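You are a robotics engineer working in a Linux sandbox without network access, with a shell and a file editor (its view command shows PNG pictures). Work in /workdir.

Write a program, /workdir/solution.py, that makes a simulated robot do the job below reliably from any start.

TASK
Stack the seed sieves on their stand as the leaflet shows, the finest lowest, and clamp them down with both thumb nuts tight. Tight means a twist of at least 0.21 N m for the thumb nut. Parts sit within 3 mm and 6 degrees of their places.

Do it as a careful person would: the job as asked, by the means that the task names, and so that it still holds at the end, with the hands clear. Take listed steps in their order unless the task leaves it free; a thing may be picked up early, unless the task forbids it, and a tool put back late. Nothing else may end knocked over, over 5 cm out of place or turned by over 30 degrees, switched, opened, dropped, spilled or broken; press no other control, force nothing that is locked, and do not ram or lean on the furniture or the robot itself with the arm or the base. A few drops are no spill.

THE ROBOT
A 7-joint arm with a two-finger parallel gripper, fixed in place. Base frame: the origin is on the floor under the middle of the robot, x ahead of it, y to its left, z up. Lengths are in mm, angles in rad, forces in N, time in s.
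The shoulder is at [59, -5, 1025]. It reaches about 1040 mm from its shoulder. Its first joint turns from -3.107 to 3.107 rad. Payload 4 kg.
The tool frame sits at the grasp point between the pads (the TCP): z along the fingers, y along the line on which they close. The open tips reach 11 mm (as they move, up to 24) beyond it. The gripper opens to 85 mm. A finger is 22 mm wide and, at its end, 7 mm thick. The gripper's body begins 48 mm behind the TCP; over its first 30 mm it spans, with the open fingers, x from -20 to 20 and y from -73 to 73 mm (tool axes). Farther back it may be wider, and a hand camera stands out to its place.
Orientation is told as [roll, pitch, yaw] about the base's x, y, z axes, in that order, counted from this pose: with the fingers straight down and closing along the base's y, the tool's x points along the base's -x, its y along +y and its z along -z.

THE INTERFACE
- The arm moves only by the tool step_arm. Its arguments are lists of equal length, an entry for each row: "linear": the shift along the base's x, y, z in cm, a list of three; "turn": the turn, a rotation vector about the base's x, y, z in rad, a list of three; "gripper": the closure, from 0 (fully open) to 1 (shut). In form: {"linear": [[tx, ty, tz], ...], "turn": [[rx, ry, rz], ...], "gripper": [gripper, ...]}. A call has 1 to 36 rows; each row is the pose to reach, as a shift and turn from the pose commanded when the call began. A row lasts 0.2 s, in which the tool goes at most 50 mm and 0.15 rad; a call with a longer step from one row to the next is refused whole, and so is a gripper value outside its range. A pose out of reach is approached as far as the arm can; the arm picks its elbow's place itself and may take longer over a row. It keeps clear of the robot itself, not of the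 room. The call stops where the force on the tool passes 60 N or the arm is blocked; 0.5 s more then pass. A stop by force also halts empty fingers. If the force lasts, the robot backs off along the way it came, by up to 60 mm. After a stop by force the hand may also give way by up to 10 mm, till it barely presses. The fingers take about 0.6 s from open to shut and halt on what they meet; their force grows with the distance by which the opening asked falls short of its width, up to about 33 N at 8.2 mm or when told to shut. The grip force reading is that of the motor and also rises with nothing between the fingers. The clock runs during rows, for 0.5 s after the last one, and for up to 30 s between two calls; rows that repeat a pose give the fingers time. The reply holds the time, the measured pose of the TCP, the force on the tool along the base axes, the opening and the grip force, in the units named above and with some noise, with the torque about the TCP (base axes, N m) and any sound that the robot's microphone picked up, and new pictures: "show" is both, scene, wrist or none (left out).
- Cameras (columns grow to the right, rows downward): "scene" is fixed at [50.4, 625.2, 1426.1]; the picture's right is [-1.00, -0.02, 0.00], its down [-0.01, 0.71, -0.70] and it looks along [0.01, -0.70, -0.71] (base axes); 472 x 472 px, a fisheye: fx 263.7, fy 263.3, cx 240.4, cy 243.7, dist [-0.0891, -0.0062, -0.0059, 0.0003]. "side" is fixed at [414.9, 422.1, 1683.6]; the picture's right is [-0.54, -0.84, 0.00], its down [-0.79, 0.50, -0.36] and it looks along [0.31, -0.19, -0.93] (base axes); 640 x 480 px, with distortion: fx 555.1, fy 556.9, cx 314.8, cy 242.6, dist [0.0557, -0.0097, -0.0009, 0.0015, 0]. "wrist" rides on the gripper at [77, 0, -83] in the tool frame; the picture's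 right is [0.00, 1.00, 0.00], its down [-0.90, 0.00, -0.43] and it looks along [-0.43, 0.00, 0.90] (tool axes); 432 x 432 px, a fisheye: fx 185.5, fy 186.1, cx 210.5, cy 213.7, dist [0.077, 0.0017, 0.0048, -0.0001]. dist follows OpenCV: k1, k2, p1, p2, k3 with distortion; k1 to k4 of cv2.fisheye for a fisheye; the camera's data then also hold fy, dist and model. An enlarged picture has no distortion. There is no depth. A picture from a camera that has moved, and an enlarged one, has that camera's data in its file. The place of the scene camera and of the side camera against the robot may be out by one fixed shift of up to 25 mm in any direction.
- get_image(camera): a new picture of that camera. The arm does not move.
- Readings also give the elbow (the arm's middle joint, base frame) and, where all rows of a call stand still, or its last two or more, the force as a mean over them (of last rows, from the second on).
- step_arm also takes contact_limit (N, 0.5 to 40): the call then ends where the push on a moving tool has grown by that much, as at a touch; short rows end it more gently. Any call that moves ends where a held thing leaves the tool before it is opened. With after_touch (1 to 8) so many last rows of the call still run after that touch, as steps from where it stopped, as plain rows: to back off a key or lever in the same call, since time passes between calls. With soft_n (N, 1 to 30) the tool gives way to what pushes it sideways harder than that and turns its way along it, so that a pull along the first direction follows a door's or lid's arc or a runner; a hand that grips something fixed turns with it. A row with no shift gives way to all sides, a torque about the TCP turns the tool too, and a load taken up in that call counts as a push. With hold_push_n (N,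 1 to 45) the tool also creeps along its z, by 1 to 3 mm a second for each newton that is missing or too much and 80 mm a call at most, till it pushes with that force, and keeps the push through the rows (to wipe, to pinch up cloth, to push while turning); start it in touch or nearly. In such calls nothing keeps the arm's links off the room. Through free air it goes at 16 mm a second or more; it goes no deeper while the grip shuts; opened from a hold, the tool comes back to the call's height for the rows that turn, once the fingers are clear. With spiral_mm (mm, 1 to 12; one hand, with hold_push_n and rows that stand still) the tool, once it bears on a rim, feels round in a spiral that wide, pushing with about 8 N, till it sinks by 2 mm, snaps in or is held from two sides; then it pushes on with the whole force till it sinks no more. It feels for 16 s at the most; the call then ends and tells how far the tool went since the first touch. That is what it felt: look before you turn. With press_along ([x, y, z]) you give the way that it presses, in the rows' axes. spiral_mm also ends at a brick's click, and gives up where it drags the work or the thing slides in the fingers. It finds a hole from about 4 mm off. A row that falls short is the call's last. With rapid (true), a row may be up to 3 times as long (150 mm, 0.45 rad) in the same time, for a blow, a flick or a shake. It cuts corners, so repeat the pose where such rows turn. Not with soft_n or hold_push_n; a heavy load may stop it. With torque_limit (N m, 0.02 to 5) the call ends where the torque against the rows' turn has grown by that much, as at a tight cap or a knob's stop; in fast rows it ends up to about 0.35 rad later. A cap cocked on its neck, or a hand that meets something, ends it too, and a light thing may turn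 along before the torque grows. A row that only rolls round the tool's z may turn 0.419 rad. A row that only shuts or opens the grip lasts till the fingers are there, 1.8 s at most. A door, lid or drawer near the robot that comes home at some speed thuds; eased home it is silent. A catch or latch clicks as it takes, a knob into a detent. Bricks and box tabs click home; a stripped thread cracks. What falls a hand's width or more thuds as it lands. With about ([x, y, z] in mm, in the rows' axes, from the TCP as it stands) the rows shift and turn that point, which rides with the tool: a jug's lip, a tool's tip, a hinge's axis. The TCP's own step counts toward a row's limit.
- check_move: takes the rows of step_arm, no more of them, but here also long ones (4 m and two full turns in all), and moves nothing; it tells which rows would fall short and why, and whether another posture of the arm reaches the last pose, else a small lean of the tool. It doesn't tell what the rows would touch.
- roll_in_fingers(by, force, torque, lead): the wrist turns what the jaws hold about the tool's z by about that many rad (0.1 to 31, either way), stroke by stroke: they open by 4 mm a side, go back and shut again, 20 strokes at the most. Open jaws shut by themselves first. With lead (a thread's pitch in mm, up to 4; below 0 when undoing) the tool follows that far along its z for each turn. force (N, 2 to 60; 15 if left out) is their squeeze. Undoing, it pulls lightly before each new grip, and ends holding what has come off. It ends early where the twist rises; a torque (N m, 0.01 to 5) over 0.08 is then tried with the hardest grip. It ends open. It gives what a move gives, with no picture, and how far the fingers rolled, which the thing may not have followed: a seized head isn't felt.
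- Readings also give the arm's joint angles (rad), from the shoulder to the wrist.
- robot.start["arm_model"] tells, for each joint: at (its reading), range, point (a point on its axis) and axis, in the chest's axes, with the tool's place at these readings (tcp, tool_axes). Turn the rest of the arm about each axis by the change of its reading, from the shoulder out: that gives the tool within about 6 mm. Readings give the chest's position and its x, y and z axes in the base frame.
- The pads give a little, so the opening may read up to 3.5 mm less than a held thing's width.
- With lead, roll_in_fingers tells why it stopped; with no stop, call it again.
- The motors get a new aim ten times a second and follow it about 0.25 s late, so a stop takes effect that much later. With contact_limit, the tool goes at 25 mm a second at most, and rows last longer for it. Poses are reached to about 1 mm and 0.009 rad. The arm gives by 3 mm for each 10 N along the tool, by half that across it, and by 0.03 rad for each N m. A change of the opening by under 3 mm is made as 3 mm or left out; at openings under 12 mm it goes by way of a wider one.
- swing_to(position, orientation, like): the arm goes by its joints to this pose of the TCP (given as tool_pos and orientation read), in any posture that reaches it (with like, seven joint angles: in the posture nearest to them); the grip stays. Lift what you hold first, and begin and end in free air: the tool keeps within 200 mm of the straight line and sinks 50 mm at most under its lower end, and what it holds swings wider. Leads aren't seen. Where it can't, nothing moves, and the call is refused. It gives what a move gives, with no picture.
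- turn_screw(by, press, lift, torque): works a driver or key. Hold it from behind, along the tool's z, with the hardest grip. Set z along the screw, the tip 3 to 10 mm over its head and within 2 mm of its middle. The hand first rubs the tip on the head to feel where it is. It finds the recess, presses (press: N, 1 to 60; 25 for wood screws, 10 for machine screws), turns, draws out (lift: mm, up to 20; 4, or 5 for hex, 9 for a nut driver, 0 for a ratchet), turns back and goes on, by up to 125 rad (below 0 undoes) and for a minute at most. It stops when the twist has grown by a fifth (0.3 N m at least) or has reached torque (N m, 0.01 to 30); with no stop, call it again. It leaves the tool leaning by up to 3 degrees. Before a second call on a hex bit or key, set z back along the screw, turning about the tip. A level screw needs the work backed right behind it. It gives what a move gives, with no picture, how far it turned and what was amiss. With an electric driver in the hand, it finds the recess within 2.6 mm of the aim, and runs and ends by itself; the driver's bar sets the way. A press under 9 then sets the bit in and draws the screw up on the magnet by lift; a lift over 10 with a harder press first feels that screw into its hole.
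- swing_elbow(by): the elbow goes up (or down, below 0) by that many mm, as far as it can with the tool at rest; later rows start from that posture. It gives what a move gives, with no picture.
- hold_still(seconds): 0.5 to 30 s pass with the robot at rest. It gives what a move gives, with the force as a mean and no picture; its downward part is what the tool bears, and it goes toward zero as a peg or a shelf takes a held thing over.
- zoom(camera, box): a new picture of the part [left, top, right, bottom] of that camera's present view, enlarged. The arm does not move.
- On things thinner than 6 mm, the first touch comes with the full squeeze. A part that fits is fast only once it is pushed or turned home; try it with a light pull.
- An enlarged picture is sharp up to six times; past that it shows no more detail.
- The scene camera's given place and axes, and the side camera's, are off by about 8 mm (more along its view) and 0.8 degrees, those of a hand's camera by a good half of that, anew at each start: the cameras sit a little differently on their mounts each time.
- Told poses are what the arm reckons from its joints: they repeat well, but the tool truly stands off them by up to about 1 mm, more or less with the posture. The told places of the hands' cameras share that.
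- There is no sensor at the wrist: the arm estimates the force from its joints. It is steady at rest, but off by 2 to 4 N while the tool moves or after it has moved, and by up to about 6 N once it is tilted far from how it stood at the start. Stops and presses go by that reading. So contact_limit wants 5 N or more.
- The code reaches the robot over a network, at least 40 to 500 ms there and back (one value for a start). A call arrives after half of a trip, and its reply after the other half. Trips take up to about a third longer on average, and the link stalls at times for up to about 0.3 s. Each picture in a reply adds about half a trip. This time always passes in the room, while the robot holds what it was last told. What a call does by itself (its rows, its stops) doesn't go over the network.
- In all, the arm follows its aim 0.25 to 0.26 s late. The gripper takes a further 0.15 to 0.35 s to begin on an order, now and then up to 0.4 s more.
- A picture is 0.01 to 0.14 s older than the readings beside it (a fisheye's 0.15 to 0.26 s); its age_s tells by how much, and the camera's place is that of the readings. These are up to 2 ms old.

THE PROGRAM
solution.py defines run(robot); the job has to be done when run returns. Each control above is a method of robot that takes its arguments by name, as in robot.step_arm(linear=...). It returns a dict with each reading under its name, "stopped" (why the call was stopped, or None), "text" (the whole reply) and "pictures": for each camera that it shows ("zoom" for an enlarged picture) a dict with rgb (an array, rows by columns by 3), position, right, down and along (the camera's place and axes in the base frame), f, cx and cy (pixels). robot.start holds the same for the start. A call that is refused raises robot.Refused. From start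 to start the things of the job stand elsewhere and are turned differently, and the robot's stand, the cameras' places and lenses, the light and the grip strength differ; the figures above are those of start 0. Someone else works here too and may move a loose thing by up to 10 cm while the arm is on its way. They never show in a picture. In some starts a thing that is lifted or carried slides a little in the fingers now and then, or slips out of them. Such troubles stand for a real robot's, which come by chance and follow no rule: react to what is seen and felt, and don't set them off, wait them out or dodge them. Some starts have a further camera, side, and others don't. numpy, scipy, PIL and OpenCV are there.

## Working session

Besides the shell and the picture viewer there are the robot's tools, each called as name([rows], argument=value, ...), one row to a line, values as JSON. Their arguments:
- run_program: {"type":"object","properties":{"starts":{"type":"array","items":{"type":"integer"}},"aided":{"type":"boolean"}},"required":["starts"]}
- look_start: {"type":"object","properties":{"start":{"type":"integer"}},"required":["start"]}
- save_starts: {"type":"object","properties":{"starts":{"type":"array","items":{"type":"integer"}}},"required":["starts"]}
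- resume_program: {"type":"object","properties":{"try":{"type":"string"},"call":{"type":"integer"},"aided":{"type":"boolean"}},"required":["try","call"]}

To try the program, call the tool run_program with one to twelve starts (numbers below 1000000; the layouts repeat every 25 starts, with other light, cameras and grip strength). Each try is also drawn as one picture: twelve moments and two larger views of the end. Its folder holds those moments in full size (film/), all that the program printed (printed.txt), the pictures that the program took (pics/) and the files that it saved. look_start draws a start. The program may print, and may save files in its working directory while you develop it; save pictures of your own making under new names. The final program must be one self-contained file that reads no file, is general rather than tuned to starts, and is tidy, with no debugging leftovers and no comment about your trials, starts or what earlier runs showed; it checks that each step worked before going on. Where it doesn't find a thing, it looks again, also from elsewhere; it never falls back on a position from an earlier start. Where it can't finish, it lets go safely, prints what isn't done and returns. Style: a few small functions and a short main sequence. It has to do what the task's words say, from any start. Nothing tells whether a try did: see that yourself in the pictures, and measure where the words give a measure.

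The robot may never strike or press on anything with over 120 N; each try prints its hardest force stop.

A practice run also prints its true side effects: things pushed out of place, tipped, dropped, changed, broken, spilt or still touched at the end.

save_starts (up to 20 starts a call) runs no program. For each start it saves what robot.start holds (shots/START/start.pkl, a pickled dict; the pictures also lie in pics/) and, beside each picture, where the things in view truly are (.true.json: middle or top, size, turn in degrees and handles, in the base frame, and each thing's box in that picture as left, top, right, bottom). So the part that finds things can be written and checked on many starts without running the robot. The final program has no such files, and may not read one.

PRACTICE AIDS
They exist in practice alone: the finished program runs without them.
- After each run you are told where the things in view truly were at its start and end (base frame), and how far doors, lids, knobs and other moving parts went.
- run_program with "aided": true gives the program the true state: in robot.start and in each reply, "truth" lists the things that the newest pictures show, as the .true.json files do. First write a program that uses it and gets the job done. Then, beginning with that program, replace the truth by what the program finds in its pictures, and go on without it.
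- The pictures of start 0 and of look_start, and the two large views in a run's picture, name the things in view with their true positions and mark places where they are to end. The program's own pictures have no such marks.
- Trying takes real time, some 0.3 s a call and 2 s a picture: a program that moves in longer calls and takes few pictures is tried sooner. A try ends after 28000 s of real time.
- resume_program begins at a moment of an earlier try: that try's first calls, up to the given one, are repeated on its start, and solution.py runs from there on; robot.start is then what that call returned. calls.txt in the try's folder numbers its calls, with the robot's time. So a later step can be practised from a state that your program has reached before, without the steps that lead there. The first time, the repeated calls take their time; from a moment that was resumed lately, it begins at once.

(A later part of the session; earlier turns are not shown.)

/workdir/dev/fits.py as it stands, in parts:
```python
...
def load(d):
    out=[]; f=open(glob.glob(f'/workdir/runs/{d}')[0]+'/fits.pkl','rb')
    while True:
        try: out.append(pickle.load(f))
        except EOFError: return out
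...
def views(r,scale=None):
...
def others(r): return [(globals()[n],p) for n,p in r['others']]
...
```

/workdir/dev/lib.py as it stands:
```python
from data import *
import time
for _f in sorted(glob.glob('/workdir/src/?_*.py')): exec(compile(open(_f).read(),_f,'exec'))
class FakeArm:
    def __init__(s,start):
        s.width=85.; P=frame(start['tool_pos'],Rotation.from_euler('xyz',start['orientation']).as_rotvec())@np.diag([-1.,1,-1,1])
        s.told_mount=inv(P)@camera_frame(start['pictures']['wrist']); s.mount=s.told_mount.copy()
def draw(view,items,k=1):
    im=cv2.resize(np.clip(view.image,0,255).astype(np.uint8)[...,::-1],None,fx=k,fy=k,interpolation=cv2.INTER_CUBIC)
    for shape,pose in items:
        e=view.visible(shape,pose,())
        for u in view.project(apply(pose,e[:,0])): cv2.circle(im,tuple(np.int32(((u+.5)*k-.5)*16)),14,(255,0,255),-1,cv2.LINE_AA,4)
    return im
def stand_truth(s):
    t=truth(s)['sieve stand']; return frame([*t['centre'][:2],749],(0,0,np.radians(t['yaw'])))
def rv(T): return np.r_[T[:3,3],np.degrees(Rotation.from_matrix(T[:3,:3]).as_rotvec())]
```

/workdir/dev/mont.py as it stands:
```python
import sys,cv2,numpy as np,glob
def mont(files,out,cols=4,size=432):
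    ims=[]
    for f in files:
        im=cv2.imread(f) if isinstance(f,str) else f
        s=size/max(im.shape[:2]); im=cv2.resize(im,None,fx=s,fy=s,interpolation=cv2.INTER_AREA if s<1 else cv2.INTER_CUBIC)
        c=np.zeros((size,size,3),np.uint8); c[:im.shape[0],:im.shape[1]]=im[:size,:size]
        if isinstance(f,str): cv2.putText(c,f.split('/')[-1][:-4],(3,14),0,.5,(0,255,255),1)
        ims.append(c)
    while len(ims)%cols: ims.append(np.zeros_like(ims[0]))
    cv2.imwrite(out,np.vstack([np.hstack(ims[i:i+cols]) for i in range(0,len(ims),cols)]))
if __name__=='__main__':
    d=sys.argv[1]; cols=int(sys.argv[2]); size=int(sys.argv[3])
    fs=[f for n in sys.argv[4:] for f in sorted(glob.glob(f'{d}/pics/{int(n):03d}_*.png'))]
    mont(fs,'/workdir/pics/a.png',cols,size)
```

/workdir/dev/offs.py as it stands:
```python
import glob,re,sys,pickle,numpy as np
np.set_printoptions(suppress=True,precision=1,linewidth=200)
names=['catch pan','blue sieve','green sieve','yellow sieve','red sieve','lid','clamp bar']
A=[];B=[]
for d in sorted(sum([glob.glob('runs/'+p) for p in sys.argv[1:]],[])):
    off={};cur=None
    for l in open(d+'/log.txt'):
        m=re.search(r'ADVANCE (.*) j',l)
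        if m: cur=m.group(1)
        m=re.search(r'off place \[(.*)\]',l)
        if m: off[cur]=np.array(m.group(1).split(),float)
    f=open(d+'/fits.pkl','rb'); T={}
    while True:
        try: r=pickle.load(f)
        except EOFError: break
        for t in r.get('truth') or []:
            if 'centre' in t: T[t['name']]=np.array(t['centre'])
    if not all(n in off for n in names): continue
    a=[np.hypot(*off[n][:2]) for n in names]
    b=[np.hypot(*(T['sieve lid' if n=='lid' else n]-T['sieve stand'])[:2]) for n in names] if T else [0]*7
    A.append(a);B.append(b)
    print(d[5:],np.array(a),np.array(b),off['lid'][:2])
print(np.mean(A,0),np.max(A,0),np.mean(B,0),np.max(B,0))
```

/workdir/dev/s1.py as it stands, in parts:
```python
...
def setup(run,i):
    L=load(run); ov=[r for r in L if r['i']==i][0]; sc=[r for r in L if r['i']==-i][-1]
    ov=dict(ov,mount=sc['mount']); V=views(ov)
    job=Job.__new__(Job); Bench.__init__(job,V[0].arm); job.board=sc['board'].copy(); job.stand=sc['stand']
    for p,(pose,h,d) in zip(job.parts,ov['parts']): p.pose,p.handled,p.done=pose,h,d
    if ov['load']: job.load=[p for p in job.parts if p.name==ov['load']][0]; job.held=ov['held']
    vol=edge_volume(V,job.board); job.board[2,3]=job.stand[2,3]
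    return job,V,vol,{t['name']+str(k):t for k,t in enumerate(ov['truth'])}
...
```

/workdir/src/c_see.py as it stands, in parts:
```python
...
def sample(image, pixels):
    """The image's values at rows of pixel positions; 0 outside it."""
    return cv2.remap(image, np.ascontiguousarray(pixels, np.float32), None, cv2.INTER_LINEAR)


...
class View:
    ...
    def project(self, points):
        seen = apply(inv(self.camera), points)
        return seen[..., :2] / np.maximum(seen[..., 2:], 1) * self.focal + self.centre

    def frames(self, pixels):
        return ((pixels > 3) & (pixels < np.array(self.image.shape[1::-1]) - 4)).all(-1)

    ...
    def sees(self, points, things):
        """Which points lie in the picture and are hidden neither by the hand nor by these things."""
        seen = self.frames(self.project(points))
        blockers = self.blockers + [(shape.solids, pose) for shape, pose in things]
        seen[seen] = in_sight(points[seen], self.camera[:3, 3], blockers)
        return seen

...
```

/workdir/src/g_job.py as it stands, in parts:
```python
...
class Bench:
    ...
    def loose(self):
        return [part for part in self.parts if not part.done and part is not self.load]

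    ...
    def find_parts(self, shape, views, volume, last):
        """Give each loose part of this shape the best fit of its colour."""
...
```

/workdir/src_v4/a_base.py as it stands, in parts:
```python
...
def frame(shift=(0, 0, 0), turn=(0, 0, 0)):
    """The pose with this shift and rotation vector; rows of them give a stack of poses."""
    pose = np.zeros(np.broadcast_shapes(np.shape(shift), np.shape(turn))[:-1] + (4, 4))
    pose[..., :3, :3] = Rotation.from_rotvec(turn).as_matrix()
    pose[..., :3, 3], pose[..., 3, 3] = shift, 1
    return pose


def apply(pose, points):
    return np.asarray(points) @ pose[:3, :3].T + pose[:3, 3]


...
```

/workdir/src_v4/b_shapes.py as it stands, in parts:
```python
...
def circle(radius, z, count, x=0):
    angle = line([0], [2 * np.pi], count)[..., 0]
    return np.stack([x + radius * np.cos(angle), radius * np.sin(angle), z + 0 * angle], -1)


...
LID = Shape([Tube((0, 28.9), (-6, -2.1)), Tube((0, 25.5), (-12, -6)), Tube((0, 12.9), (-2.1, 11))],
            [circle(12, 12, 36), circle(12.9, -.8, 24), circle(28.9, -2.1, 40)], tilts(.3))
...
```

run_program(starts=[350,343,345,332,301,302,304,305,309,313,317,324], aided=true)

```text
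start 350: the program ran to its end; ended at 1654 s after 654 calls; force stops 0; side effects: none; picture: runs/036_start350/film.png
truly, at the start (base frame, mm): sieve stand middle [679.0, 240.0, 842.0], turned -90.0 degrees; catch pan middle [622.0, 385.0, 764.0], turned -63.0 degrees; blue sieve middle [659.0, -15.0, 764.0], turned 154.0 degrees; green sieve middle [797.0, 446.0, 764.0], turned 29.0 degrees; yellow sieve middle [577.0, 231.0, 764.0], turned 178.0 degrees; red sieve middle [772.0, 361.0, 764.0], turned 96.0 degrees; sieve lid middle [709.0, 105.0, 761.0], turned -90.0 degrees; clamp bar middle [781.0, 15.0, 755.0], turned -82.0 degrees; thumb nut middle [519.0, 424.0, 749.0], turned -55.0 degrees; thumb nut middle [576.0, 134.0, 757.0], turned -136.0 degrees
truly, at the end (base frame, mm): sieve stand middle [679.0, 240.0, 842.0], turned -90.0 degrees; catch pan middle [678.0, 240.0, 780.0], turned -53.0 degrees; blue sieve middle [678.0, 241.0, 804.0], turned -163.0 degrees; green sieve middle [678.0, 241.0, 828.0], turned 49.0 degrees; yellow sieve middle [678.0, 241.0, 852.0], turned -178.0 degrees; red sieve middle [679.0, 241.0, 876.0], turned 146.0 degrees; sieve lid middle [679.0, 240.0, 897.0], turned -57.0 degrees; clamp bar middle [678.0, 240.0, 916.0], turned 90.0 degrees; thumb nut middle [678.0, 296.0, 930.0], turned -38.0 degrees; thumb nut middle [679.0, 184.0, 930.0], turned 129.0 degrees; sieve board middle [689.0, 240.0, 750.0], turned -90.0 degrees
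catch pan: it is not where it was
yellow sieve: stopped in row 5: the held thing left the tool; the commanded pose is now the measured one
second thumb nut: stopped in row 4: the held thing left the tool; the commanded pose is now the measured one
The sieves are stacked and both thumb nuts are tight.

start 343: the program ran to its end; ended at 1184 s after 447 calls; force stops 0; side effects: none; picture: runs/036_start343/film.png
truly, at the start (base frame, mm): sieve stand middle [629.0, 190.0, 842.0], turned -90.0 degrees; catch pan middle [528.0, 357.0, 764.0], turned 7.0 degrees; blue sieve middle [680.0, -51.0, 764.0], turned 84.0 degrees; green sieve middle [514.0, 245.0, 764.0], turned -180.0 degrees; yellow sieve middle [531.0, 12.0, 764.0], turned 165.0 degrees; red sieve middle [645.0, 326.0, 764.0], turned -131.0 degrees; sieve lid middle [722.0, 46.0, 761.0], turned 135.0 degrees; clamp bar middle [755.0, 212.0, 765.0], turned 110.0 degrees; thumb nut middle [550.0, 434.0, 757.0], turned -99.0 degrees; thumb nut middle [534.0, -64.0, 757.0], turned 93.0 degrees
truly, at the end (base frame, mm): sieve stand middle [629.0, 190.0, 842.0], turned -90.0 degrees; catch pan middle [630.0, 190.0, 780.0], turned 10.0 degrees; blue sieve middle [631.0, 189.0, 804.0], turned 136.0 degrees; green sieve middle [631.0, 189.0, 828.0], turned -159.0 degrees; yellow sieve middle [631.0, 189.0, 852.0], turned -147.0 degrees; red sieve middle [631.0, 189.0, 876.0], turned -122.0 degrees; sieve lid middle [630.0, 190.0, 897.0], turned 166.0 degrees; clamp bar middle [630.0, 191.0, 916.0], turned -90.0 degrees; thumb nut middle [630.0, 246.0, 930.0], turned -122.0 degrees; thumb nut middle [629.0, 134.0, 930.0], turned 132.0 degrees; sieve board middle [639.0,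 190.0, 750.0], turned -90.0 degrees
The sieves are stacked and both thumb nuts are tight.

start 345: the program ran to its end; ended at 1182 s after 418 calls; force stops 0; side effects: none; picture: runs/036_start345/film.png
truly, at the start (base frame, mm): sieve stand middle [495.0, 19.0, 842.0], turned -161.0 degrees; catch pan middle [570.0, 160.0, 764.0], turned 170.0 degrees; blue sieve middle [507.0, -184.0, 764.0], turned 101.0 degrees; green sieve middle [487.0, 296.0, 764.0], turned 124.0 degrees; yellow sieve middle [517.0, -95.0, 764.0], turned -90.0 degrees; red sieve middle [662.0, 175.0, 764.0], turned -60.0 degrees; sieve lid middle [652.0, -65.0, 761.0], turned -51.0 degrees; clamp bar middle [753.0, -13.0, 755.0], turned -76.0 degrees; thumb nut middle [689.0, 250.0, 757.0], turned -113.0 degrees; thumb nut middle [587.0, -166.0, 757.0], turned -131.0 degrees; sieve board middle [602.0, 40.0, 750.0], turned -90.0 degrees
truly, at the end (base frame, mm): sieve stand middle [495.0, 18.0, 842.0], turned -162.0 degrees; catch pan middle [495.0, 18.0, 780.0], turned 128.0 degrees; blue sieve middle [495.0, 18.0, 804.0], turned 104.0 degrees; green sieve middle [495.0, 18.0, 828.0], turned 75.0 degrees; yellow sieve middle [495.0, 18.0, 852.0], turned -64.0 degrees; red sieve middle [495.0, 17.0, 876.0], turned -78.0 degrees; sieve lid middle [495.0, 17.0, 897.0], turned -37.0 degrees; clamp bar middle [495.0, 17.0, 916.0], turned 18.0 degrees; thumb nut middle [442.0, 1.0, 930.0], turned -140.0 degrees; thumb nut middle [548.0, 36.0, 930.0], turned -106.0 degrees; sieve board middle [602.0, 40.0, 750.0], turned -90.0 degrees
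The sieves are stacked and both thumb nuts are tight.

start 332: the program ran to its end; ended at 1128 s after 426 calls; force stops 0; side effects: none; picture: runs/036_start332/film.png
truly, at the start (base frame, mm): sieve stand middle [561.0, 26.0, 842.0], turned 156.0 degrees; catch pan middle [490.0, 152.0, 764.0], turned 162.0 degrees; blue sieve middle [670.0, -181.0, 764.0], turned 83.0 degrees; green sieve middle [737.0, 169.0, 764.0], turned 107.0 degrees; yellow sieve middle [495.0, -175.0, 764.0], turned -108.0 degrees; red sieve middle [654.0, 229.0, 764.0], turned 178.0 degrees; sieve lid middle [609.0, -95.0, 761.0], turned -90.0 degrees; clamp bar middle [689.0, 40.0, 765.0], turned -90.0 degrees; thumb nut middle [598.0, 318.0, 754.0], turned -72.0 degrees; thumb nut middle [566.0, -179.0, 757.0], turned 152.0 degrees; clear tube middle [676.0, -375.0, 806.0], turned -90.0 degrees; walnut peg middle [698.0, -435.0, 790.0], turned -90.0 degrees; clear tube middle [736.0, -375.0, 806.0], turned -90.0 degrees; clear tube middle [796.0, -375.0, 806.0], turned -90.0 degrees; sieve board middle [589.0, 40.0, 750.0], turned -90.0 degrees
truly, at the end (base frame, mm): sieve stand middle [561.0, 26.0, 842.0], turned 156.0 degrees; catch pan middle [561.0, 26.0, 780.0], turned 161.0 degrees; blue sieve middle [561.0, 27.0, 804.0], turned 115.0 degrees; green sieve middle [561.0, 27.0, 828.0], turned 83.0 degrees; yellow sieve middle [561.0, 26.0, 852.0], turned -89.0 degrees; red sieve middle [561.0, 27.0, 876.0], turned 165.0 degrees; sieve lid middle [561.0, 27.0, 897.0], turned -80.0 degrees; clamp bar middle [560.0, 26.0, 916.0], turned 156.0 degrees; thumb nut middle [612.0, 4.0, 930.0], turned -144.0 degrees; thumb nut middle [510.0, 49.0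, 930.0], turned 165.0 degrees; sieve board middle [589.0, 40.0, 750.0], turned -90.0 degrees
The sieves are stacked and both thumb nuts are tight.

start 301: the program ran to its end; ended at 1198 s after 465 calls; force stops 0; side effects: none; picture: runs/036_start301/film.png
truly, at the start (base frame, mm): sieve stand middle [679.0, 140.0, 842.0], turned -90.0 degrees; catch pan middle [604.0, 275.0, 764.0], turned -90.0 degrees; blue sieve middle [749.0, -50.0, 764.0], turned 170.0 degrees; green sieve middle [600.0, 376.0, 764.0], turned 27.0 degrees; yellow sieve middle [612.0, 13.0, 764.0], turned -179.0 degrees; red sieve middle [751.0, 348.0, 764.0], turned -154.0 degrees; sieve lid middle [638.0, -75.0, 761.0], turned 135.0 degrees; clamp bar middle [789.0, 140.0, 765.0], turned -90.0 degrees; thumb nut middle [570.0, 139.0, 757.0], turned 93.0 degrees; thumb nut middle [772.0, 36.0, 757.0], turned -172.0 degrees; sieve board middle [689.0, 140.0, 750.0], turned -90.0 degrees
truly, at the end (base frame, mm): sieve stand middle [679.0, 140.0, 842.0], turned -90.0 degrees; catch pan middle [679.0, 140.0, 780.0], turned -94.0 degrees; blue sieve middle [680.0, 140.0, 804.0], turned -151.0 degrees; green sieve middle [680.0, 140.0, 828.0], turned 39.0 degrees; yellow sieve middle [679.0, 141.0, 852.0], turned -129.0 degrees; red sieve middle [679.0, 141.0, 876.0], turned -125.0 degrees; sieve lid middle [679.0, 141.0, 897.0], turned -177.0 degrees; clamp bar middle [679.0, 140.0, 916.0], turned -90.0 degrees; thumb nut middle [679.0, 84.0, 930.0], turned 52.0 degrees; thumb nut middle [679.0, 196.0, 930.0], turned -160.0 degrees; sieve board middle [689.0, 140.0, 750.0], turned -90.0 degrees
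catch pan: it is not where it was
The sieves are stacked and both thumb nuts are tight.

start 302: the program ran to its end; ended at 1335 s after 529 calls; force stops 0; side effects: none; picture: runs/036_start302/film.png
truly, at the start (base frame, mm): sieve stand middle [629.0, 140.0, 842.0], turned -90.0 degrees; catch pan middle [528.0, 220.0, 764.0], turned -84.0 degrees; blue sieve middle [613.0, -94.0, 764.0], turned 32.0 degrees; green sieve middle [570.0, 370.0, 764.0], turned 140.0 degrees; yellow sieve middle [554.0, 5.0, 764.0], turned -90.0 degrees; red sieve middle [639.0, 265.0, 764.0], turned -159.0 degrees; sieve lid middle [652.0, -5.0, 761.0], turned 87.0 degrees; clamp bar middle [777.0, 319.0, 755.0], turned 112.0 degrees; thumb nut middle [521.0, 158.0, 757.0], turned -9.0 degrees; thumb nut middle [524.0, -90.0, 757.0], turned -87.0 degrees; clear tube middle [726.0, -275.0, 806.0], turned -90.0 degrees
truly, at the end (base frame, mm): sieve stand middle [629.0, 140.0, 842.0], turned -90.0 degrees; catch pan middle [630.0, 140.0, 780.0], turned -72.0 degrees; blue sieve middle [630.0, 140.0, 804.0], turned 84.0 degrees; green sieve middle [630.0, 140.0, 828.0], turned 147.0 degrees; yellow sieve middle [630.0, 141.0, 852.0], turned -48.0 degrees; red sieve middle [629.0, 140.0, 876.0], turned -157.0 degrees; sieve lid middle [630.0, 140.0, 897.0], turned 70.0 degrees; clamp bar middle [630.0, 141.0, 916.0], turned 90.0 degrees; thumb nut middle [629.0, 196.0, 930.0], turned -28.0 degrees; thumb nut middle [629.0, 84.0, 930.0], turned -76.0 degrees; sieve board middle [639.0, 140.0, 750.0], turned -90.0 degrees
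green sieve: stopped in row 5: the held thing left the tool; the commanded pose is now the measured one
first thumb nut: stopped in row 5: the held thing left the tool; the commanded pose is now the measured one
The sieves are stacked and both thumb nuts are tight.

start 304: the program ran to its end; ended at 1173 s after 458 calls; force stops 0; side effects: none; picture: runs/036_start304/film.png
truly, at the start (base frame, mm): sieve stand middle [629.0, 140.0, 842.0], turned -90.0 degrees; catch pan middle [611.0, 285.0, 764.0], turned -177.0 degrees; blue sieve middle [723.0, -59.0, 764.0], turned 34.0 degrees; green sieve middle [491.0, 98.0, 764.0], turned -178.0 degrees; yellow sieve middle [571.0, -3.0, 764.0], turned -157.0 degrees; red sieve middle [719.0, 309.0, 764.0], turned -114.0 degrees; sieve lid middle [531.0, 240.0, 761.0], turned 11.0 degrees; clamp bar middle [761.0, 150.0, 763.0], turned -62.0 degrees; thumb nut middle [486.0, 370.0, 757.0], turned -49.0 degrees; thumb nut middle [573.0, -73.0, 757.0], turned -157.0 degrees
truly, at the end (base frame, mm): sieve stand middle [629.0, 140.0, 842.0], turned -90.0 degrees; catch pan middle [629.0, 140.0, 780.0], turned -171.0 degrees; blue sieve middle [629.0, 140.0, 804.0], turned 81.0 degrees; green sieve middle [630.0, 140.0, 828.0], turned -146.0 degrees; yellow sieve middle [630.0, 140.0, 852.0], turned -109.0 degrees; red sieve middle [629.0, 140.0, 876.0], turned -113.0 degrees; sieve lid middle [630.0, 141.0, 897.0], turned 24.0 degrees; clamp bar middle [629.0, 141.0, 916.0], turned 90.0 degrees; thumb nut middle [629.0, 196.0, 930.0], turned -78.0 degrees; thumb nut middle [629.0, 84.0, 930.0], turned -104.0 degrees; sieve board middle [639.0, 140.0, 750.0], turned -90.0 degrees
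second thumb nut: stopped in row 6: the held thing left the tool; the commanded pose is now the measured one
The sieves are stacked and both thumb nuts are tight.

start 305: the program ran to its end; ended at 1300 s after 783 calls; force stops 0; side effects: none; picture: runs/036_start305/film.png
truly, at the start (base frame, mm): sieve stand middle [556.0, 115.0, 842.0], turned 180.0 degrees; catch pan middle [498.0, 276.0, 764.0], turned -90.0 degrees; blue sieve middle [630.0, -94.0, 764.0], turned -123.0 degrees; green sieve middle [539.0, 408.0, 764.0], turned 85.0 degrees; yellow sieve middle [498.0, 6.0, 764.0], turned -90.0 degrees; red sieve middle [611.0, 314.0, 764.0], turned 4.0 degrees; sieve lid middle [603.0, 6.0, 761.0], turned -90.0 degrees; clamp bar middle [440.0, 59.0, 755.0], turned -94.0 degrees; thumb nut middle [620.0, 404.0, 757.0], turned 33.0 degrees; thumb nut middle [507.0, -51.0, 757.0], turned -96.0 degrees; sieve board middle [583.0, 141.0, 750.0], turned -90.0 degrees
truly, at the end (base frame, mm): sieve stand middle [556.0, 115.0, 842.0], turned 180.0 degrees; catch pan middle [557.0, 115.0, 780.0], turned -79.0 degrees; blue sieve middle [557.0, 115.0, 804.0], turned -77.0 degrees; green sieve middle [556.0, 115.0, 828.0], turned 86.0 degrees; yellow sieve middle [557.0, 115.0, 852.0], turned -51.0 degrees; red sieve middle [556.0, 116.0, 876.0], turned -12.0 degrees; sieve lid middle [602.0, 3.0, 761.0], turned -89.0 degrees; clamp bar middle [440.0, 59.0, 755.0], turned -94.0 degrees; thumb nut middle [620.0, 404.0, 757.0], turned 33.0 degrees; thumb nut middle [507.0, -51.0, 757.0], turned -96.0 degrees; sieve board middle [583.0, 141.0, 750.0], turned -90.0 degrees
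catch pan: stopped in row 5: the held thing left the tool; the commanded pose is now the measured one
lid: stopped in row 6: the held thing left the tool; the commanded pose is now the measured one
lid: the hand cannot get at it
lid: the hand cannot get at it
lid: the hand cannot get at it
lid: the hand cannot get at it
lid: the hand cannot get at it
lid: the hand cannot get at it
lid: the hand cannot get at it
lid: the hand cannot get at it
lid: the hand cannot get at it
lid: the hand cannot get at it
lid: the hand cannot get at it
lid: the hand cannot get at it
lid: the hand cannot get at it
Stopped: the lid did not get to its place. Not done: lid, clamp bar, first thumb nut, second thumb nut

start 309: the program ran to its end; ended at 1093 s after 427 calls; force stops 0; side effects: none; picture: runs/036_start309/film.png
truly, at the start (base frame, mm): sieve stand middle [573.0, 109.0, 842.0], turned 165.0 degrees; catch pan middle [500.0, 225.0, 764.0], turned -91.0 degrees; blue sieve middle [547.0, -162.0, 764.0], turned 131.0 degrees; green sieve middle [459.0, 308.0, 764.0], turned -38.0 degrees; yellow sieve middle [504.0, -74.0, 764.0], turned -176.0 degrees; red sieve middle [644.0, 262.0, 764.0], turned -165.0 degrees; sieve lid middle [601.0, -46.0, 761.0], turned -91.0 degrees; clamp bar middle [683.0, 88.0, 765.0], turned -91.0 degrees; thumb nut middle [432.0, 177.0, 757.0], turned -143.0 degrees; thumb nut middle [663.0, -76.0, 757.0], turned 165.0 degrees; sieve board middle [583.0, 89.0, 750.0], turned -91.0 degrees; clear tube middle [676.0, -325.0, 806.0], turned -90.0 degrees
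truly, at the end (base frame, mm): sieve stand middle [573.0, 109.0, 842.0], turned 165.0 degrees; catch pan middle [572.0, 109.0, 780.0], turned -88.0 degrees; blue sieve middle [573.0, 109.0, 804.0], turned 179.0 degrees; green sieve middle [573.0, 110.0, 828.0], turned -54.0 degrees; yellow sieve middle [572.0, 110.0, 852.0], turned 141.0 degrees; red sieve middle [572.0, 110.0, 876.0], turned -179.0 degrees; sieve lid middle [572.0, 110.0, 897.0], turned -73.0 degrees; clamp bar middle [572.0, 109.0, 916.0], turned -15.0 degrees; thumb nut middle [519.0, 124.0, 930.0], turned 167.0 degrees; thumb nut middle [627.0, 95.0, 930.0], turned 166.0 degrees; sieve board middle [583.0, 89.0, 750.0], turned -91.0 degrees
The sieves are stacked and both thumb nuts are tight.

start 313: the program ran to its end; ended at 1123 s after 427 calls; force stops 0; side effects: none; picture: runs/036_start313/film.png
truly, at the start (base frame, mm): sieve stand middle [539.0, 247.0, 842.0], turned -45.0 degrees; catch pan middle [406.0, 310.0, 764.0], turned 137.0 degrees; blue sieve middle [740.0, 119.0, 764.0], turned 38.0 degrees; green sieve middle [266.0, 327.0, 764.0], turned -135.0 degrees; yellow sieve middle [573.0, 75.0, 764.0], turned 59.0 degrees; red sieve middle [425.0, 428.0, 764.0], turned 145.0 degrees; sieve lid middle [611.0, 148.0, 761.0], turned -43.0 degrees; clamp bar middle [653.0, 338.0, 762.0], turned 149.0 degrees; thumb nut middle [504.0, 461.0, 757.0], turned -151.0 degrees; thumb nut middle [661.0, 87.0, 757.0], turned -18.0 degrees
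truly, at the end (base frame, mm): sieve stand middle [539.0, 247.0, 842.0], turned -44.0 degrees; catch pan middle [539.0, 247.0, 780.0], turned 100.0 degrees; blue sieve middle [539.0, 247.0, 804.0], turned 28.0 degrees; green sieve middle [540.0, 247.0, 828.0], turned 170.0 degrees; yellow sieve middle [539.0, 247.0, 852.0], turned 52.0 degrees; red sieve middle [539.0, 248.0, 876.0], turned 89.0 degrees; sieve lid middle [539.0, 248.0, 897.0], turned -28.0 degrees; clamp bar middle [539.0, 248.0, 916.0], turned 136.0 degrees; thumb nut middle [499.0, 286.0, 930.0], turned -168.0 degrees; thumb nut middle [579.0, 208.0, 930.0], turned -9.0 degrees; sieve board middle [546.0, 254.0, 750.0], turned -45.0 degrees
The sieves are stacked and both thumb nuts are tight.

start 317: the program ran to its end; ended at 1217 s after 437 calls; force stops 0; side effects: none; picture: runs/036_start317/film.png
truly, at the start (base frame, mm): sieve stand middle [634.0, 139.0, 842.0], turned -89.0 degrees; catch pan middle [591.0, 336.0, 764.0], turned -3.0 degrees; blue sieve middle [667.0, -76.0, 764.0], turned 12.0 degrees; green sieve middle [497.0, 94.0, 764.0], turned 43.0 degrees; yellow sieve middle [535.0, -17.0, 764.0], turned 56.0 degrees; red sieve middle [694.0, 332.0, 764.0], turned -180.0 degrees; sieve lid middle [691.0, 10.0, 761.0], turned -80.0 degrees; clamp bar middle [833.0, 93.0, 747.0], turned -89.0 degrees; thumb nut middle [768.0, 266.0, 757.0], turned -133.0 degrees; thumb nut middle [592.0, -103.0, 757.0], turned 11.0 degrees
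truly, at the end (base frame, mm): sieve stand middle [634.0, 139.0, 842.0], turned -89.0 degrees; catch pan middle [635.0, 139.0, 780.0], turned 7.0 degrees; blue sieve middle [634.0, 139.0, 804.0], turned 65.0 degrees; green sieve middle [635.0, 140.0, 828.0], turned 83.0 degrees; yellow sieve middle [634.0, 139.0, 852.0], turned 109.0 degrees; red sieve middle [634.0, 139.0, 876.0], turned -166.0 degrees; sieve lid middle [633.0, 138.0, 897.0], turned -72.0 degrees; clamp bar middle [634.0, 140.0, 916.0], turned -89.0 degrees; thumb nut middle [633.0, 195.0, 930.0], turned -148.0 degrees; thumb nut middle [635.0, 83.0, 930.0], turned 22.0 degrees; sieve board middle [644.0, 139.0, 750.0], turned -89.0 degrees
The sieves are stacked and both thumb nuts are tight.

start 324: the program ran to its end; ended at 1312 s after 527 calls; force stops 0; side effects: none; picture: runs/036_start324/film.png
truly, at the start (base frame, mm): sieve stand middle [616.0, 248.0, 842.0], turned 24.0 degrees; catch pan middle [526.0, 392.0, 764.0], turned 131.0 degrees; blue sieve middle [531.0, 9.0, 764.0], turned -104.0 degrees; green sieve middle [635.0, 489.0, 764.0], turned -38.0 degrees; yellow sieve middle [554.0, 105.0, 764.0], turned -90.0 degrees; red sieve middle [684.0, 385.0, 764.0], turned -90.0 degrees; sieve lid middle [659.0, 105.0, 761.0], turned -90.0 degrees; clamp bar middle [789.0, 248.0, 755.0], turned -98.0 degrees; thumb nut middle [475.0, 508.0, 755.0], turned -6.0 degrees; thumb nut middle [607.0, 27.0, 757.0], turned 146.0 degrees; sieve board middle [639.0, 240.0, 750.0], turned -90.0 degrees
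truly, at the end (base frame, mm): sieve stand middle [616.0, 248.0, 842.0], turned 24.0 degrees; catch pan middle [616.0, 248.0, 780.0], turned 94.0 degrees; blue sieve middle [616.0, 249.0, 804.0], turned -37.0 degrees; green sieve middle [616.0, 248.0, 828.0], turned -18.0 degrees; yellow sieve middle [616.0, 248.0, 852.0], turned -78.0 degrees; red sieve middle [616.0, 248.0, 876.0], turned -99.0 degrees; sieve lid middle [616.0, 248.0, 897.0], turned -81.0 degrees; clamp bar middle [616.0, 248.0, 916.0], turned -155.0 degrees; thumb nut middle [667.0, 271.0, 930.0], turned -46.0 degrees; thumb nut middle [565.0, 225.0, 930.0], turned 166.0 degrees; sieve board middle [639.0, 240.0, 750.0], turned -90.0 degrees
catch pan: stopped in row 4: the held thing left the tool; the commanded pose is now the measured one
yellow sieve: it is not where it was
yellow sieve: stopped in row 5: the held thing left the tool; the commanded pose is now the measured one
The sieves are stacked and both thumb nuts are tight.
```

```bash
cd /workdir; export OMP_NUM_THREADS=1 OPENBLAS_NUM_THREADS=1; sed -n '/ADVANCE lid/,$p' runs/036_start305/log.txt | cut -c1-260 | head -44; python dev/offs.py '036_*' 2>&1 | tail -14
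```

```text
[281   552] ADVANCE lid j [-0.   0.6 -0.4  1.3  0.2  1.3  0.8]
[287   566]   fit#40 inspect LID q 0.82 moved [-0.3  0.1 -0.7 -0.3  0.7  0.1] tilt 0.2 err [0.1 0.3 0.5] true tilt 0 sieve lid
[287   566]   off place [  47.  -109.  -136.2]
[287   566]   hold [ 0.   0.  24.1 -0.   0.   0. ] flat True 26 tool [603.1   6.2 785.5] 0.2 1s
[291   579]   fit#41 pick LID q 0.95 moved [-0.2  0.4  1.4 -0.1 -0.3  2.8] tilt 0.2 err [0.4 0.5 1.9] true tilt 0 sieve lid
[294   588]     step_arm stopped in row 6: the held thing left the tool; the commanded pose is  thud  [603.3, 6.7, 956.9] F [-3.2, 1.6, 1.6] w 0.0
[294   588] !!! TROUBLE in pick stopped in row 6: the held thing left the tool; the commanded pose is now the measured one
[294   588] RECOVER j [-0.2  0.6 -0.3  1.3  0.2  1.2 -0.1]
[326   610]   overview#42
[326   610] survey 31s [('lid', [556.0, 116.0, 889.0]), ('clamp', [440.0, 59.0, 755.0]), ('first', [620.0, 404.0, 758.0]), ('secon', [507.0, -51.0, 758.0])]
[326   610] ADVANCE lid j [ 0.2  0.5 -0.4  1.2  0.2  1.3 -0.2]
[332   653]   fit#43 inspect LID q 1.00 moved [ 0.3 -0.8  0.7  3.3  0.9  0.1] tilt 3.8 err [ 0.5  0.3 12.7] true tilt 0 red sieve
[332   653]   off place [ 0.4  0.7 -9.2]
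[332   653] !!! TROUBLE in pick the hand cannot get at it
[332   653] RECOVER j [-0.1  0.6 -0.7  1.4  0.4  1.3  0.7]
[363   672]   overview#44
[363   672] survey 15s [('lid', [556.0, 116.0, 889.0]), ('clamp', [440.0, 59.0, 755.0]), ('first', [620.0, 405.0, 757.0]), ('secon', [507.0, -51.0, 758.0])]
[363   672] ADVANCE lid j [ 0.1  0.4 -0.5  1.3  0.2  1.3 -0.2]
[369   700]   fit#45 inspect LID q 1.00 moved [ 0.3 -0.  -0.1  0.1  0.7 -0. ] tilt 2.7 err [ 0.6  0.1 13.1] true tilt 0 red sieve
[369   700]   off place [ 0.6  0.2 -8.7]
[369   700] !!! TROUBLE in pick the hand cannot get at it
[369   700] RECOVER j [-0.2  0.6 -0.7  1.4  0.4  1.3  0.7]
[400   719]   overview#46
[400   719] survey 24s [('lid', [556.0, 116.0, 891.0]), ('clamp', [440.0, 59.0, 756.0]), ('first', [620.0, 404.0, 757.0]), ('secon', [507.0, -50.0, 759.0])]
[400   719] ADVANCE lid j [ 0.1  0.4 -0.5  1.4  0.2  1.2 -0.2]
[408   759]   fit#47 inspect LID q 0.94 moved [ 0.   0.3  0.7 -0.2 -1.3 -0. ] tilt 1.7 err [ 0.4 -0.1 13.9] true tilt 0 red sieve
[408   759]   off place [ 0.4  1.7 -8.1]
[408   759] !!! TROUBLE in pick the hand cannot get at it
[408   759] RECOVER j [ 0.1  0.5 -0.2  1.4  0.1  1.3  0.9]
[439   780]   overview#48
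[439   780] survey 16s [('lid', [556.0, 116.0, 889.0]), ('clamp', [440.0, 59.0, 756.0]), ('first', [620.0, 404.0, 757.0]), ('secon', [507.0, -51.0, 758.0])]
[439   780] ADVANCE lid j [ 0.5  0.6 -0.1  0.9  0.1  1.5 -0. ]
[445   808]   fit#49 inspect LID q 1.00 moved [-0.2 -0.6  0.1  1.4 -0.1  0.1] tilt 2.0 err [ 0.2  0.1 13.3] true tilt 0 red sieve
[445   808]   off place [ 0.2  1.3 -8.7]
[445   808] !!! TROUBLE in pick the hand cannot get at it
[445   808] RECOVER j [ 0.1  0.5 -0.3  1.4  0.1  1.3  0.9]
[476   833]   overview#50
[476   833] survey 15s [('lid', [556.0, 115.0, 890.0]), ('clamp', [440.0, 59.0, 756.0]), ('first', [620.0, 404.0, 758.0]), ('secon', [507.0, -51.0, 758.0])]
[476   833] ADVANCE lid j [ 0.4  0.5 -0.1  1.1  0.1  1.4 -0. ]
[482   859]   fit#51 inspect LID q 0.98 moved [-0.4 -0.   1.7 -2.2 -3.6  0.1] tilt 4.3 err [-0.1 -0.7 11.9] true tilt 0 red sieve
[482   859]   off place [ -0.1  -0.4 -10.2]
[482   859] !!! TROUBLE in pick the hand cannot get at it
[482   859] RECOVER j [ 0.   0.6 -0.3  1.4  0.2  1.3  0.9]
[513   881]   overview#52
036_start301 [0.6 0.5 1.  0.3 0.3 0.7 0.6] [0. 1. 1. 1. 1. 1. 0.] [-0.6  0.4]
036_start302 [0.5 1.2 0.4 1.  0.4 0.5 1.3] [1.  1.  1.  1.4 0.  1.  1.4] [-0.3  0.4]
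036_start304 [0.8 0.9 0.8 0.9 0.5 0.3 0.5] [0.  0.  1.  1.  0.  1.4 1. ] [-0.1  0.3]
036_start309 [1.7 0.9 0.9 0.3 0.6 0.6 0.7] [1.  0.  1.  1.4 1.4 1.4 1. ] [0.1 0.6]
036_start313 [0.6 0.7 0.4 0.6 0.6 1.  0.9] [0. 0. 1. 0. 1. 1. 1.] [-0.9  0.4]
036_start317 [0.8 0.7 0.9 0.4 0.9 1.4 0.7] [1.  0.  1.4 0.  0.  1.4 1. ] [ 0.8 -1.1]
036_start324 [0.5 0.1 0.3 0.7 0.2 0.5 0.3] [0. 1. 0. 0. 0. 0. 0.] [ 0.5 -0.2]
036_start332 [1.2 0.9 0.3 0.1 0.4 0.4 1. ] [0. 1. 1. 0. 1. 1. 1.] [-0.4  0.1]
036_start343 [0.5 0.5 1.2 0.7 0.6 0.4 1. ] [1.  2.2 2.2 2.2 2.2 1.  1.4] [0.2 0.4]
036_start345 [0.3 0.6 0.1 0.7 1.1 0.9 0.5] [0. 0. 0. 0. 1. 1. 1.] [-0.4 -0.8]
036_start350 [1.1 0.6 1.1 1.1 0.3 0.4 1.6] [1.  1.4 1.4 1.4 1.  0.  1. ] [0.4 0.2]
[0.8 0.7 0.7 0.6 0.6 0.7 0.8] [1.7 1.2 1.2 1.1 1.1 1.4 1.6] [0.5 0.7 1.  0.8 0.8 0.9 0.9] [1.  2.2 2.2 2.2 2.2 1.4 1.4]
```

View /workdir/runs/036_start305/film.png

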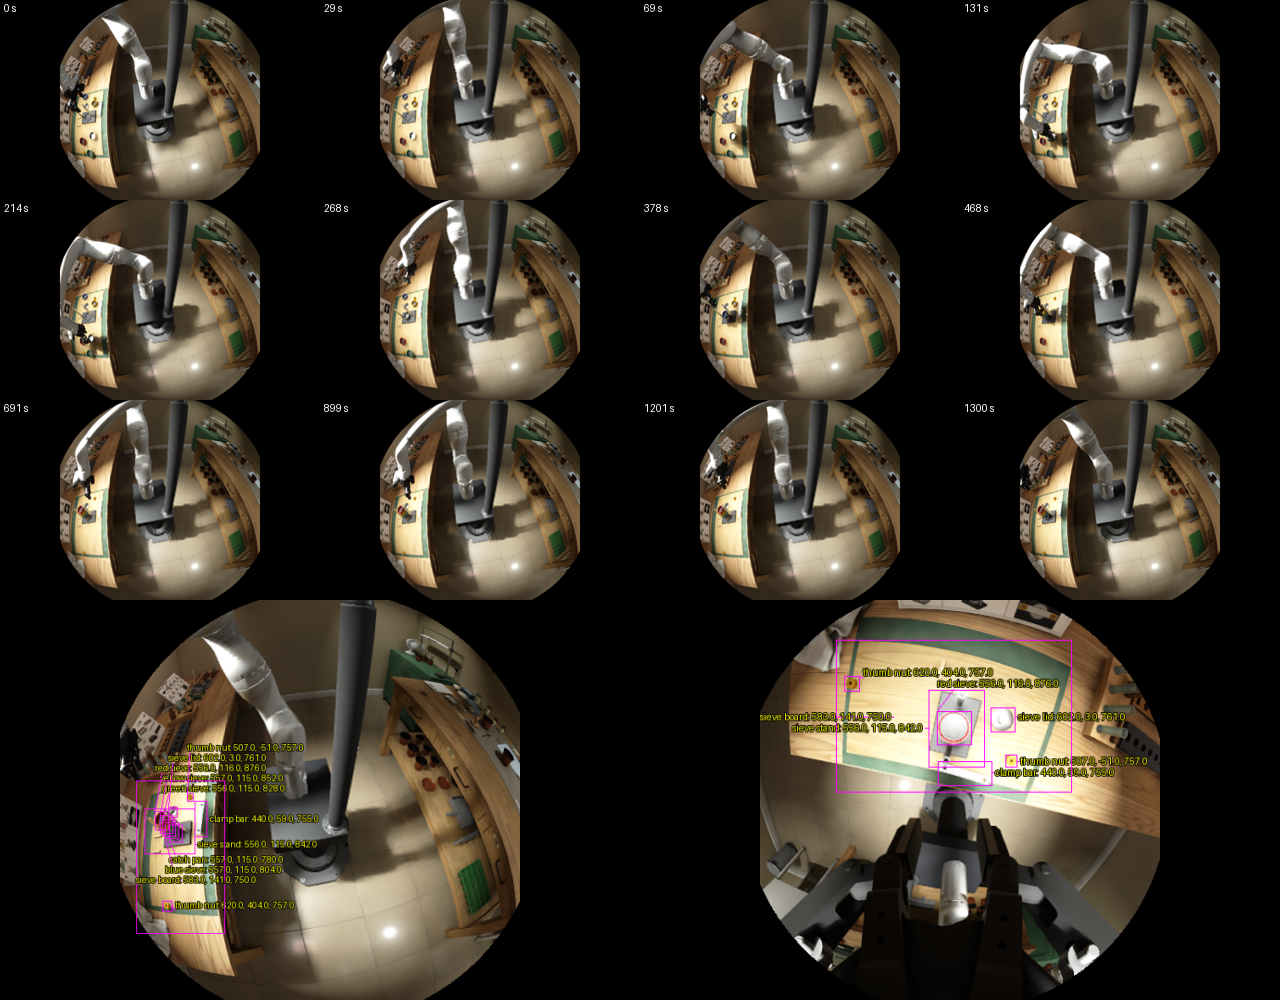

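```bash
cd /workdir/dev; export OMP_NUM_THREADS=1 OPENBLAS_NUM_THREADS=1; cat > col4.py <<'E'
from fits import *
def tint(pose,V,oth,r):
    points, things = apply(pose, circle(r,-2.1,24)[:, 0]), [(LID, pose), *oth]
    seen = np.concatenate([sample(view.image, view.project(points)[None])[0][view.sees(points, things)] for view in V])
    n=len(seen); seen = seen[seen.min(1) < 235] + 1
    s=np.median(seen / seen.sum(1, keepdims=True), axis=0) if len(seen) else np.zeros(3)
    return n,abs(s @ np.exp(2j * np.pi * np.arange(3) / 3))
RS=(25,26,27,27.5); out={}
for d in sorted(sum([glob.glob('/workdir/runs/'+a) for a in sys.argv[1:]],[])):
    R=load(d.split('/')[-1]); ov=None
    for r in R:
        if r['label']=='overview': ov=r
        if r['label']=='scan': ov['mount']=r['mount']
        if r['label']=='inspect' and r.get('shape')=='LID' and r['q']>.5:
            T=[t for t in r['truth'] if t['name']=='sieve lid' and norm(r['pose'][:3,3]-t['centre'])<6]
            V=views(r); k=('true' if T else 'false','high' if r['pose'][2,3]>850 else 'low')
            out.setdefault(k,[]).append([tint(r['pose'],V,others(r),x) for x in RS])
            if not T:
                st=[p for n,p in r['others'] if n=='STAND'][0]
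                for z in (148,145): out.setdefault(('false at',z),[]).append([tint(st@frame((0,0,z)),V,others(r),x) for x in RS])
            elif any(t['name']=='sieve lid' and norm(np.subtract(t['centre'],T[0]['centre']))<3 for t in ov['truth']):
                close=[v for v in views(ov) if v.frames(v.project(r['guess'][:3,3]))]
                if close: out.setdefault(('survey',k[1]),[]).append([tint(r['guess'],close,others(r),x) for x in RS])
np.set_printoptions(precision=3,suppress=True)
for k,a in out.items():
    a=np.array(a); print(k,len(a),'n',a[:,:,0].min(0),a[:,:,0].max(0),'tint min',a[:,:,1].min(0),'med',np.median(a[:,:,1],0),'max',a[:,:,1].max(0))
E
python col4.py '025_*' '031_*' '033_*' '035_*' '036_*'; cat > s6.py <<'E'
from s1 import *
import lib
job,V,vol,T=setup(sys.argv[1],int(sys.argv[2])); sh=globals()[sys.argv[3]]; job.upset.add(sh)
rec=recognise
def spy(shape,g,*a):
    r=rec(shape,g,*a); print(rv(g).round(),rv(r[0]).round(),round(r[1],2),flush=True); return r
lib.recognise=spy
last={p:p.pose for p in job.loose()}
for p in last:
    if p.shape is sh: p.pose=None
job.find_parts(sh,V,vol,last); print([(p.name,p.pose[:3,3].round()) for p in last if p.shape is sh and p.pose is not None])
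E
python s6.py 036_start305 42 LID
```

```text
('true', 'low') 63 n [72. 72. 72. 72.] [72. 72. 72. 72.] tint min [0.    0.001 0.002 0.003] med [0.017 0.017 0.016 0.017] max [0.051 0.05  0.053 0.056]
('survey', 'low') 63 n [114. 114. 114. 114.] [256. 253. 253. 252.] tint min [0.001 0.002 0.002 0.005] med [0.019 0.018 0.023 0.029] max [0.074 0.076 0.087 0.091]
('true', 'high') 59 n [72. 72. 72. 72.] [72. 72. 72. 72.] tint min [0.001 0.002 0.002 0.002] med [0.021 0.02  0.018 0.02 ] max [0.061 0.062 0.061 0.065]
('false', 'high') 13 n [0. 0. 0. 0.] [0. 0. 0. 0.] tint min [0. 0. 0. 0.] med [0. 0. 0. 0.] max [0. 0. 0. 0.]
('false at', 148) 13 n [72. 72. 72. 72.] [72. 72. 72. 72.] tint min [0.31  0.168 0.138 0.135] med [0.374 0.213 0.146 0.142] max [0.431 0.274 0.166 0.152]
('false at', 145) 13 n [72. 72. 72. 72.] [72. 72. 72. 72.] tint min [0.421 0.333 0.289 0.217] med [0.51  0.455 0.323 0.244] max [0.542 0.528 0.381 0.28 ]
[603.   6. 761.   0.   0. -90.] [602.   3. 762.   0.  -0. -90.] 0.67
[556. 115. 898.   0.   0.  -0.] [ 556.  116.  889. -179.    0.    0.] 1.0
[('lid', array([556., 116., 889.]))]
```

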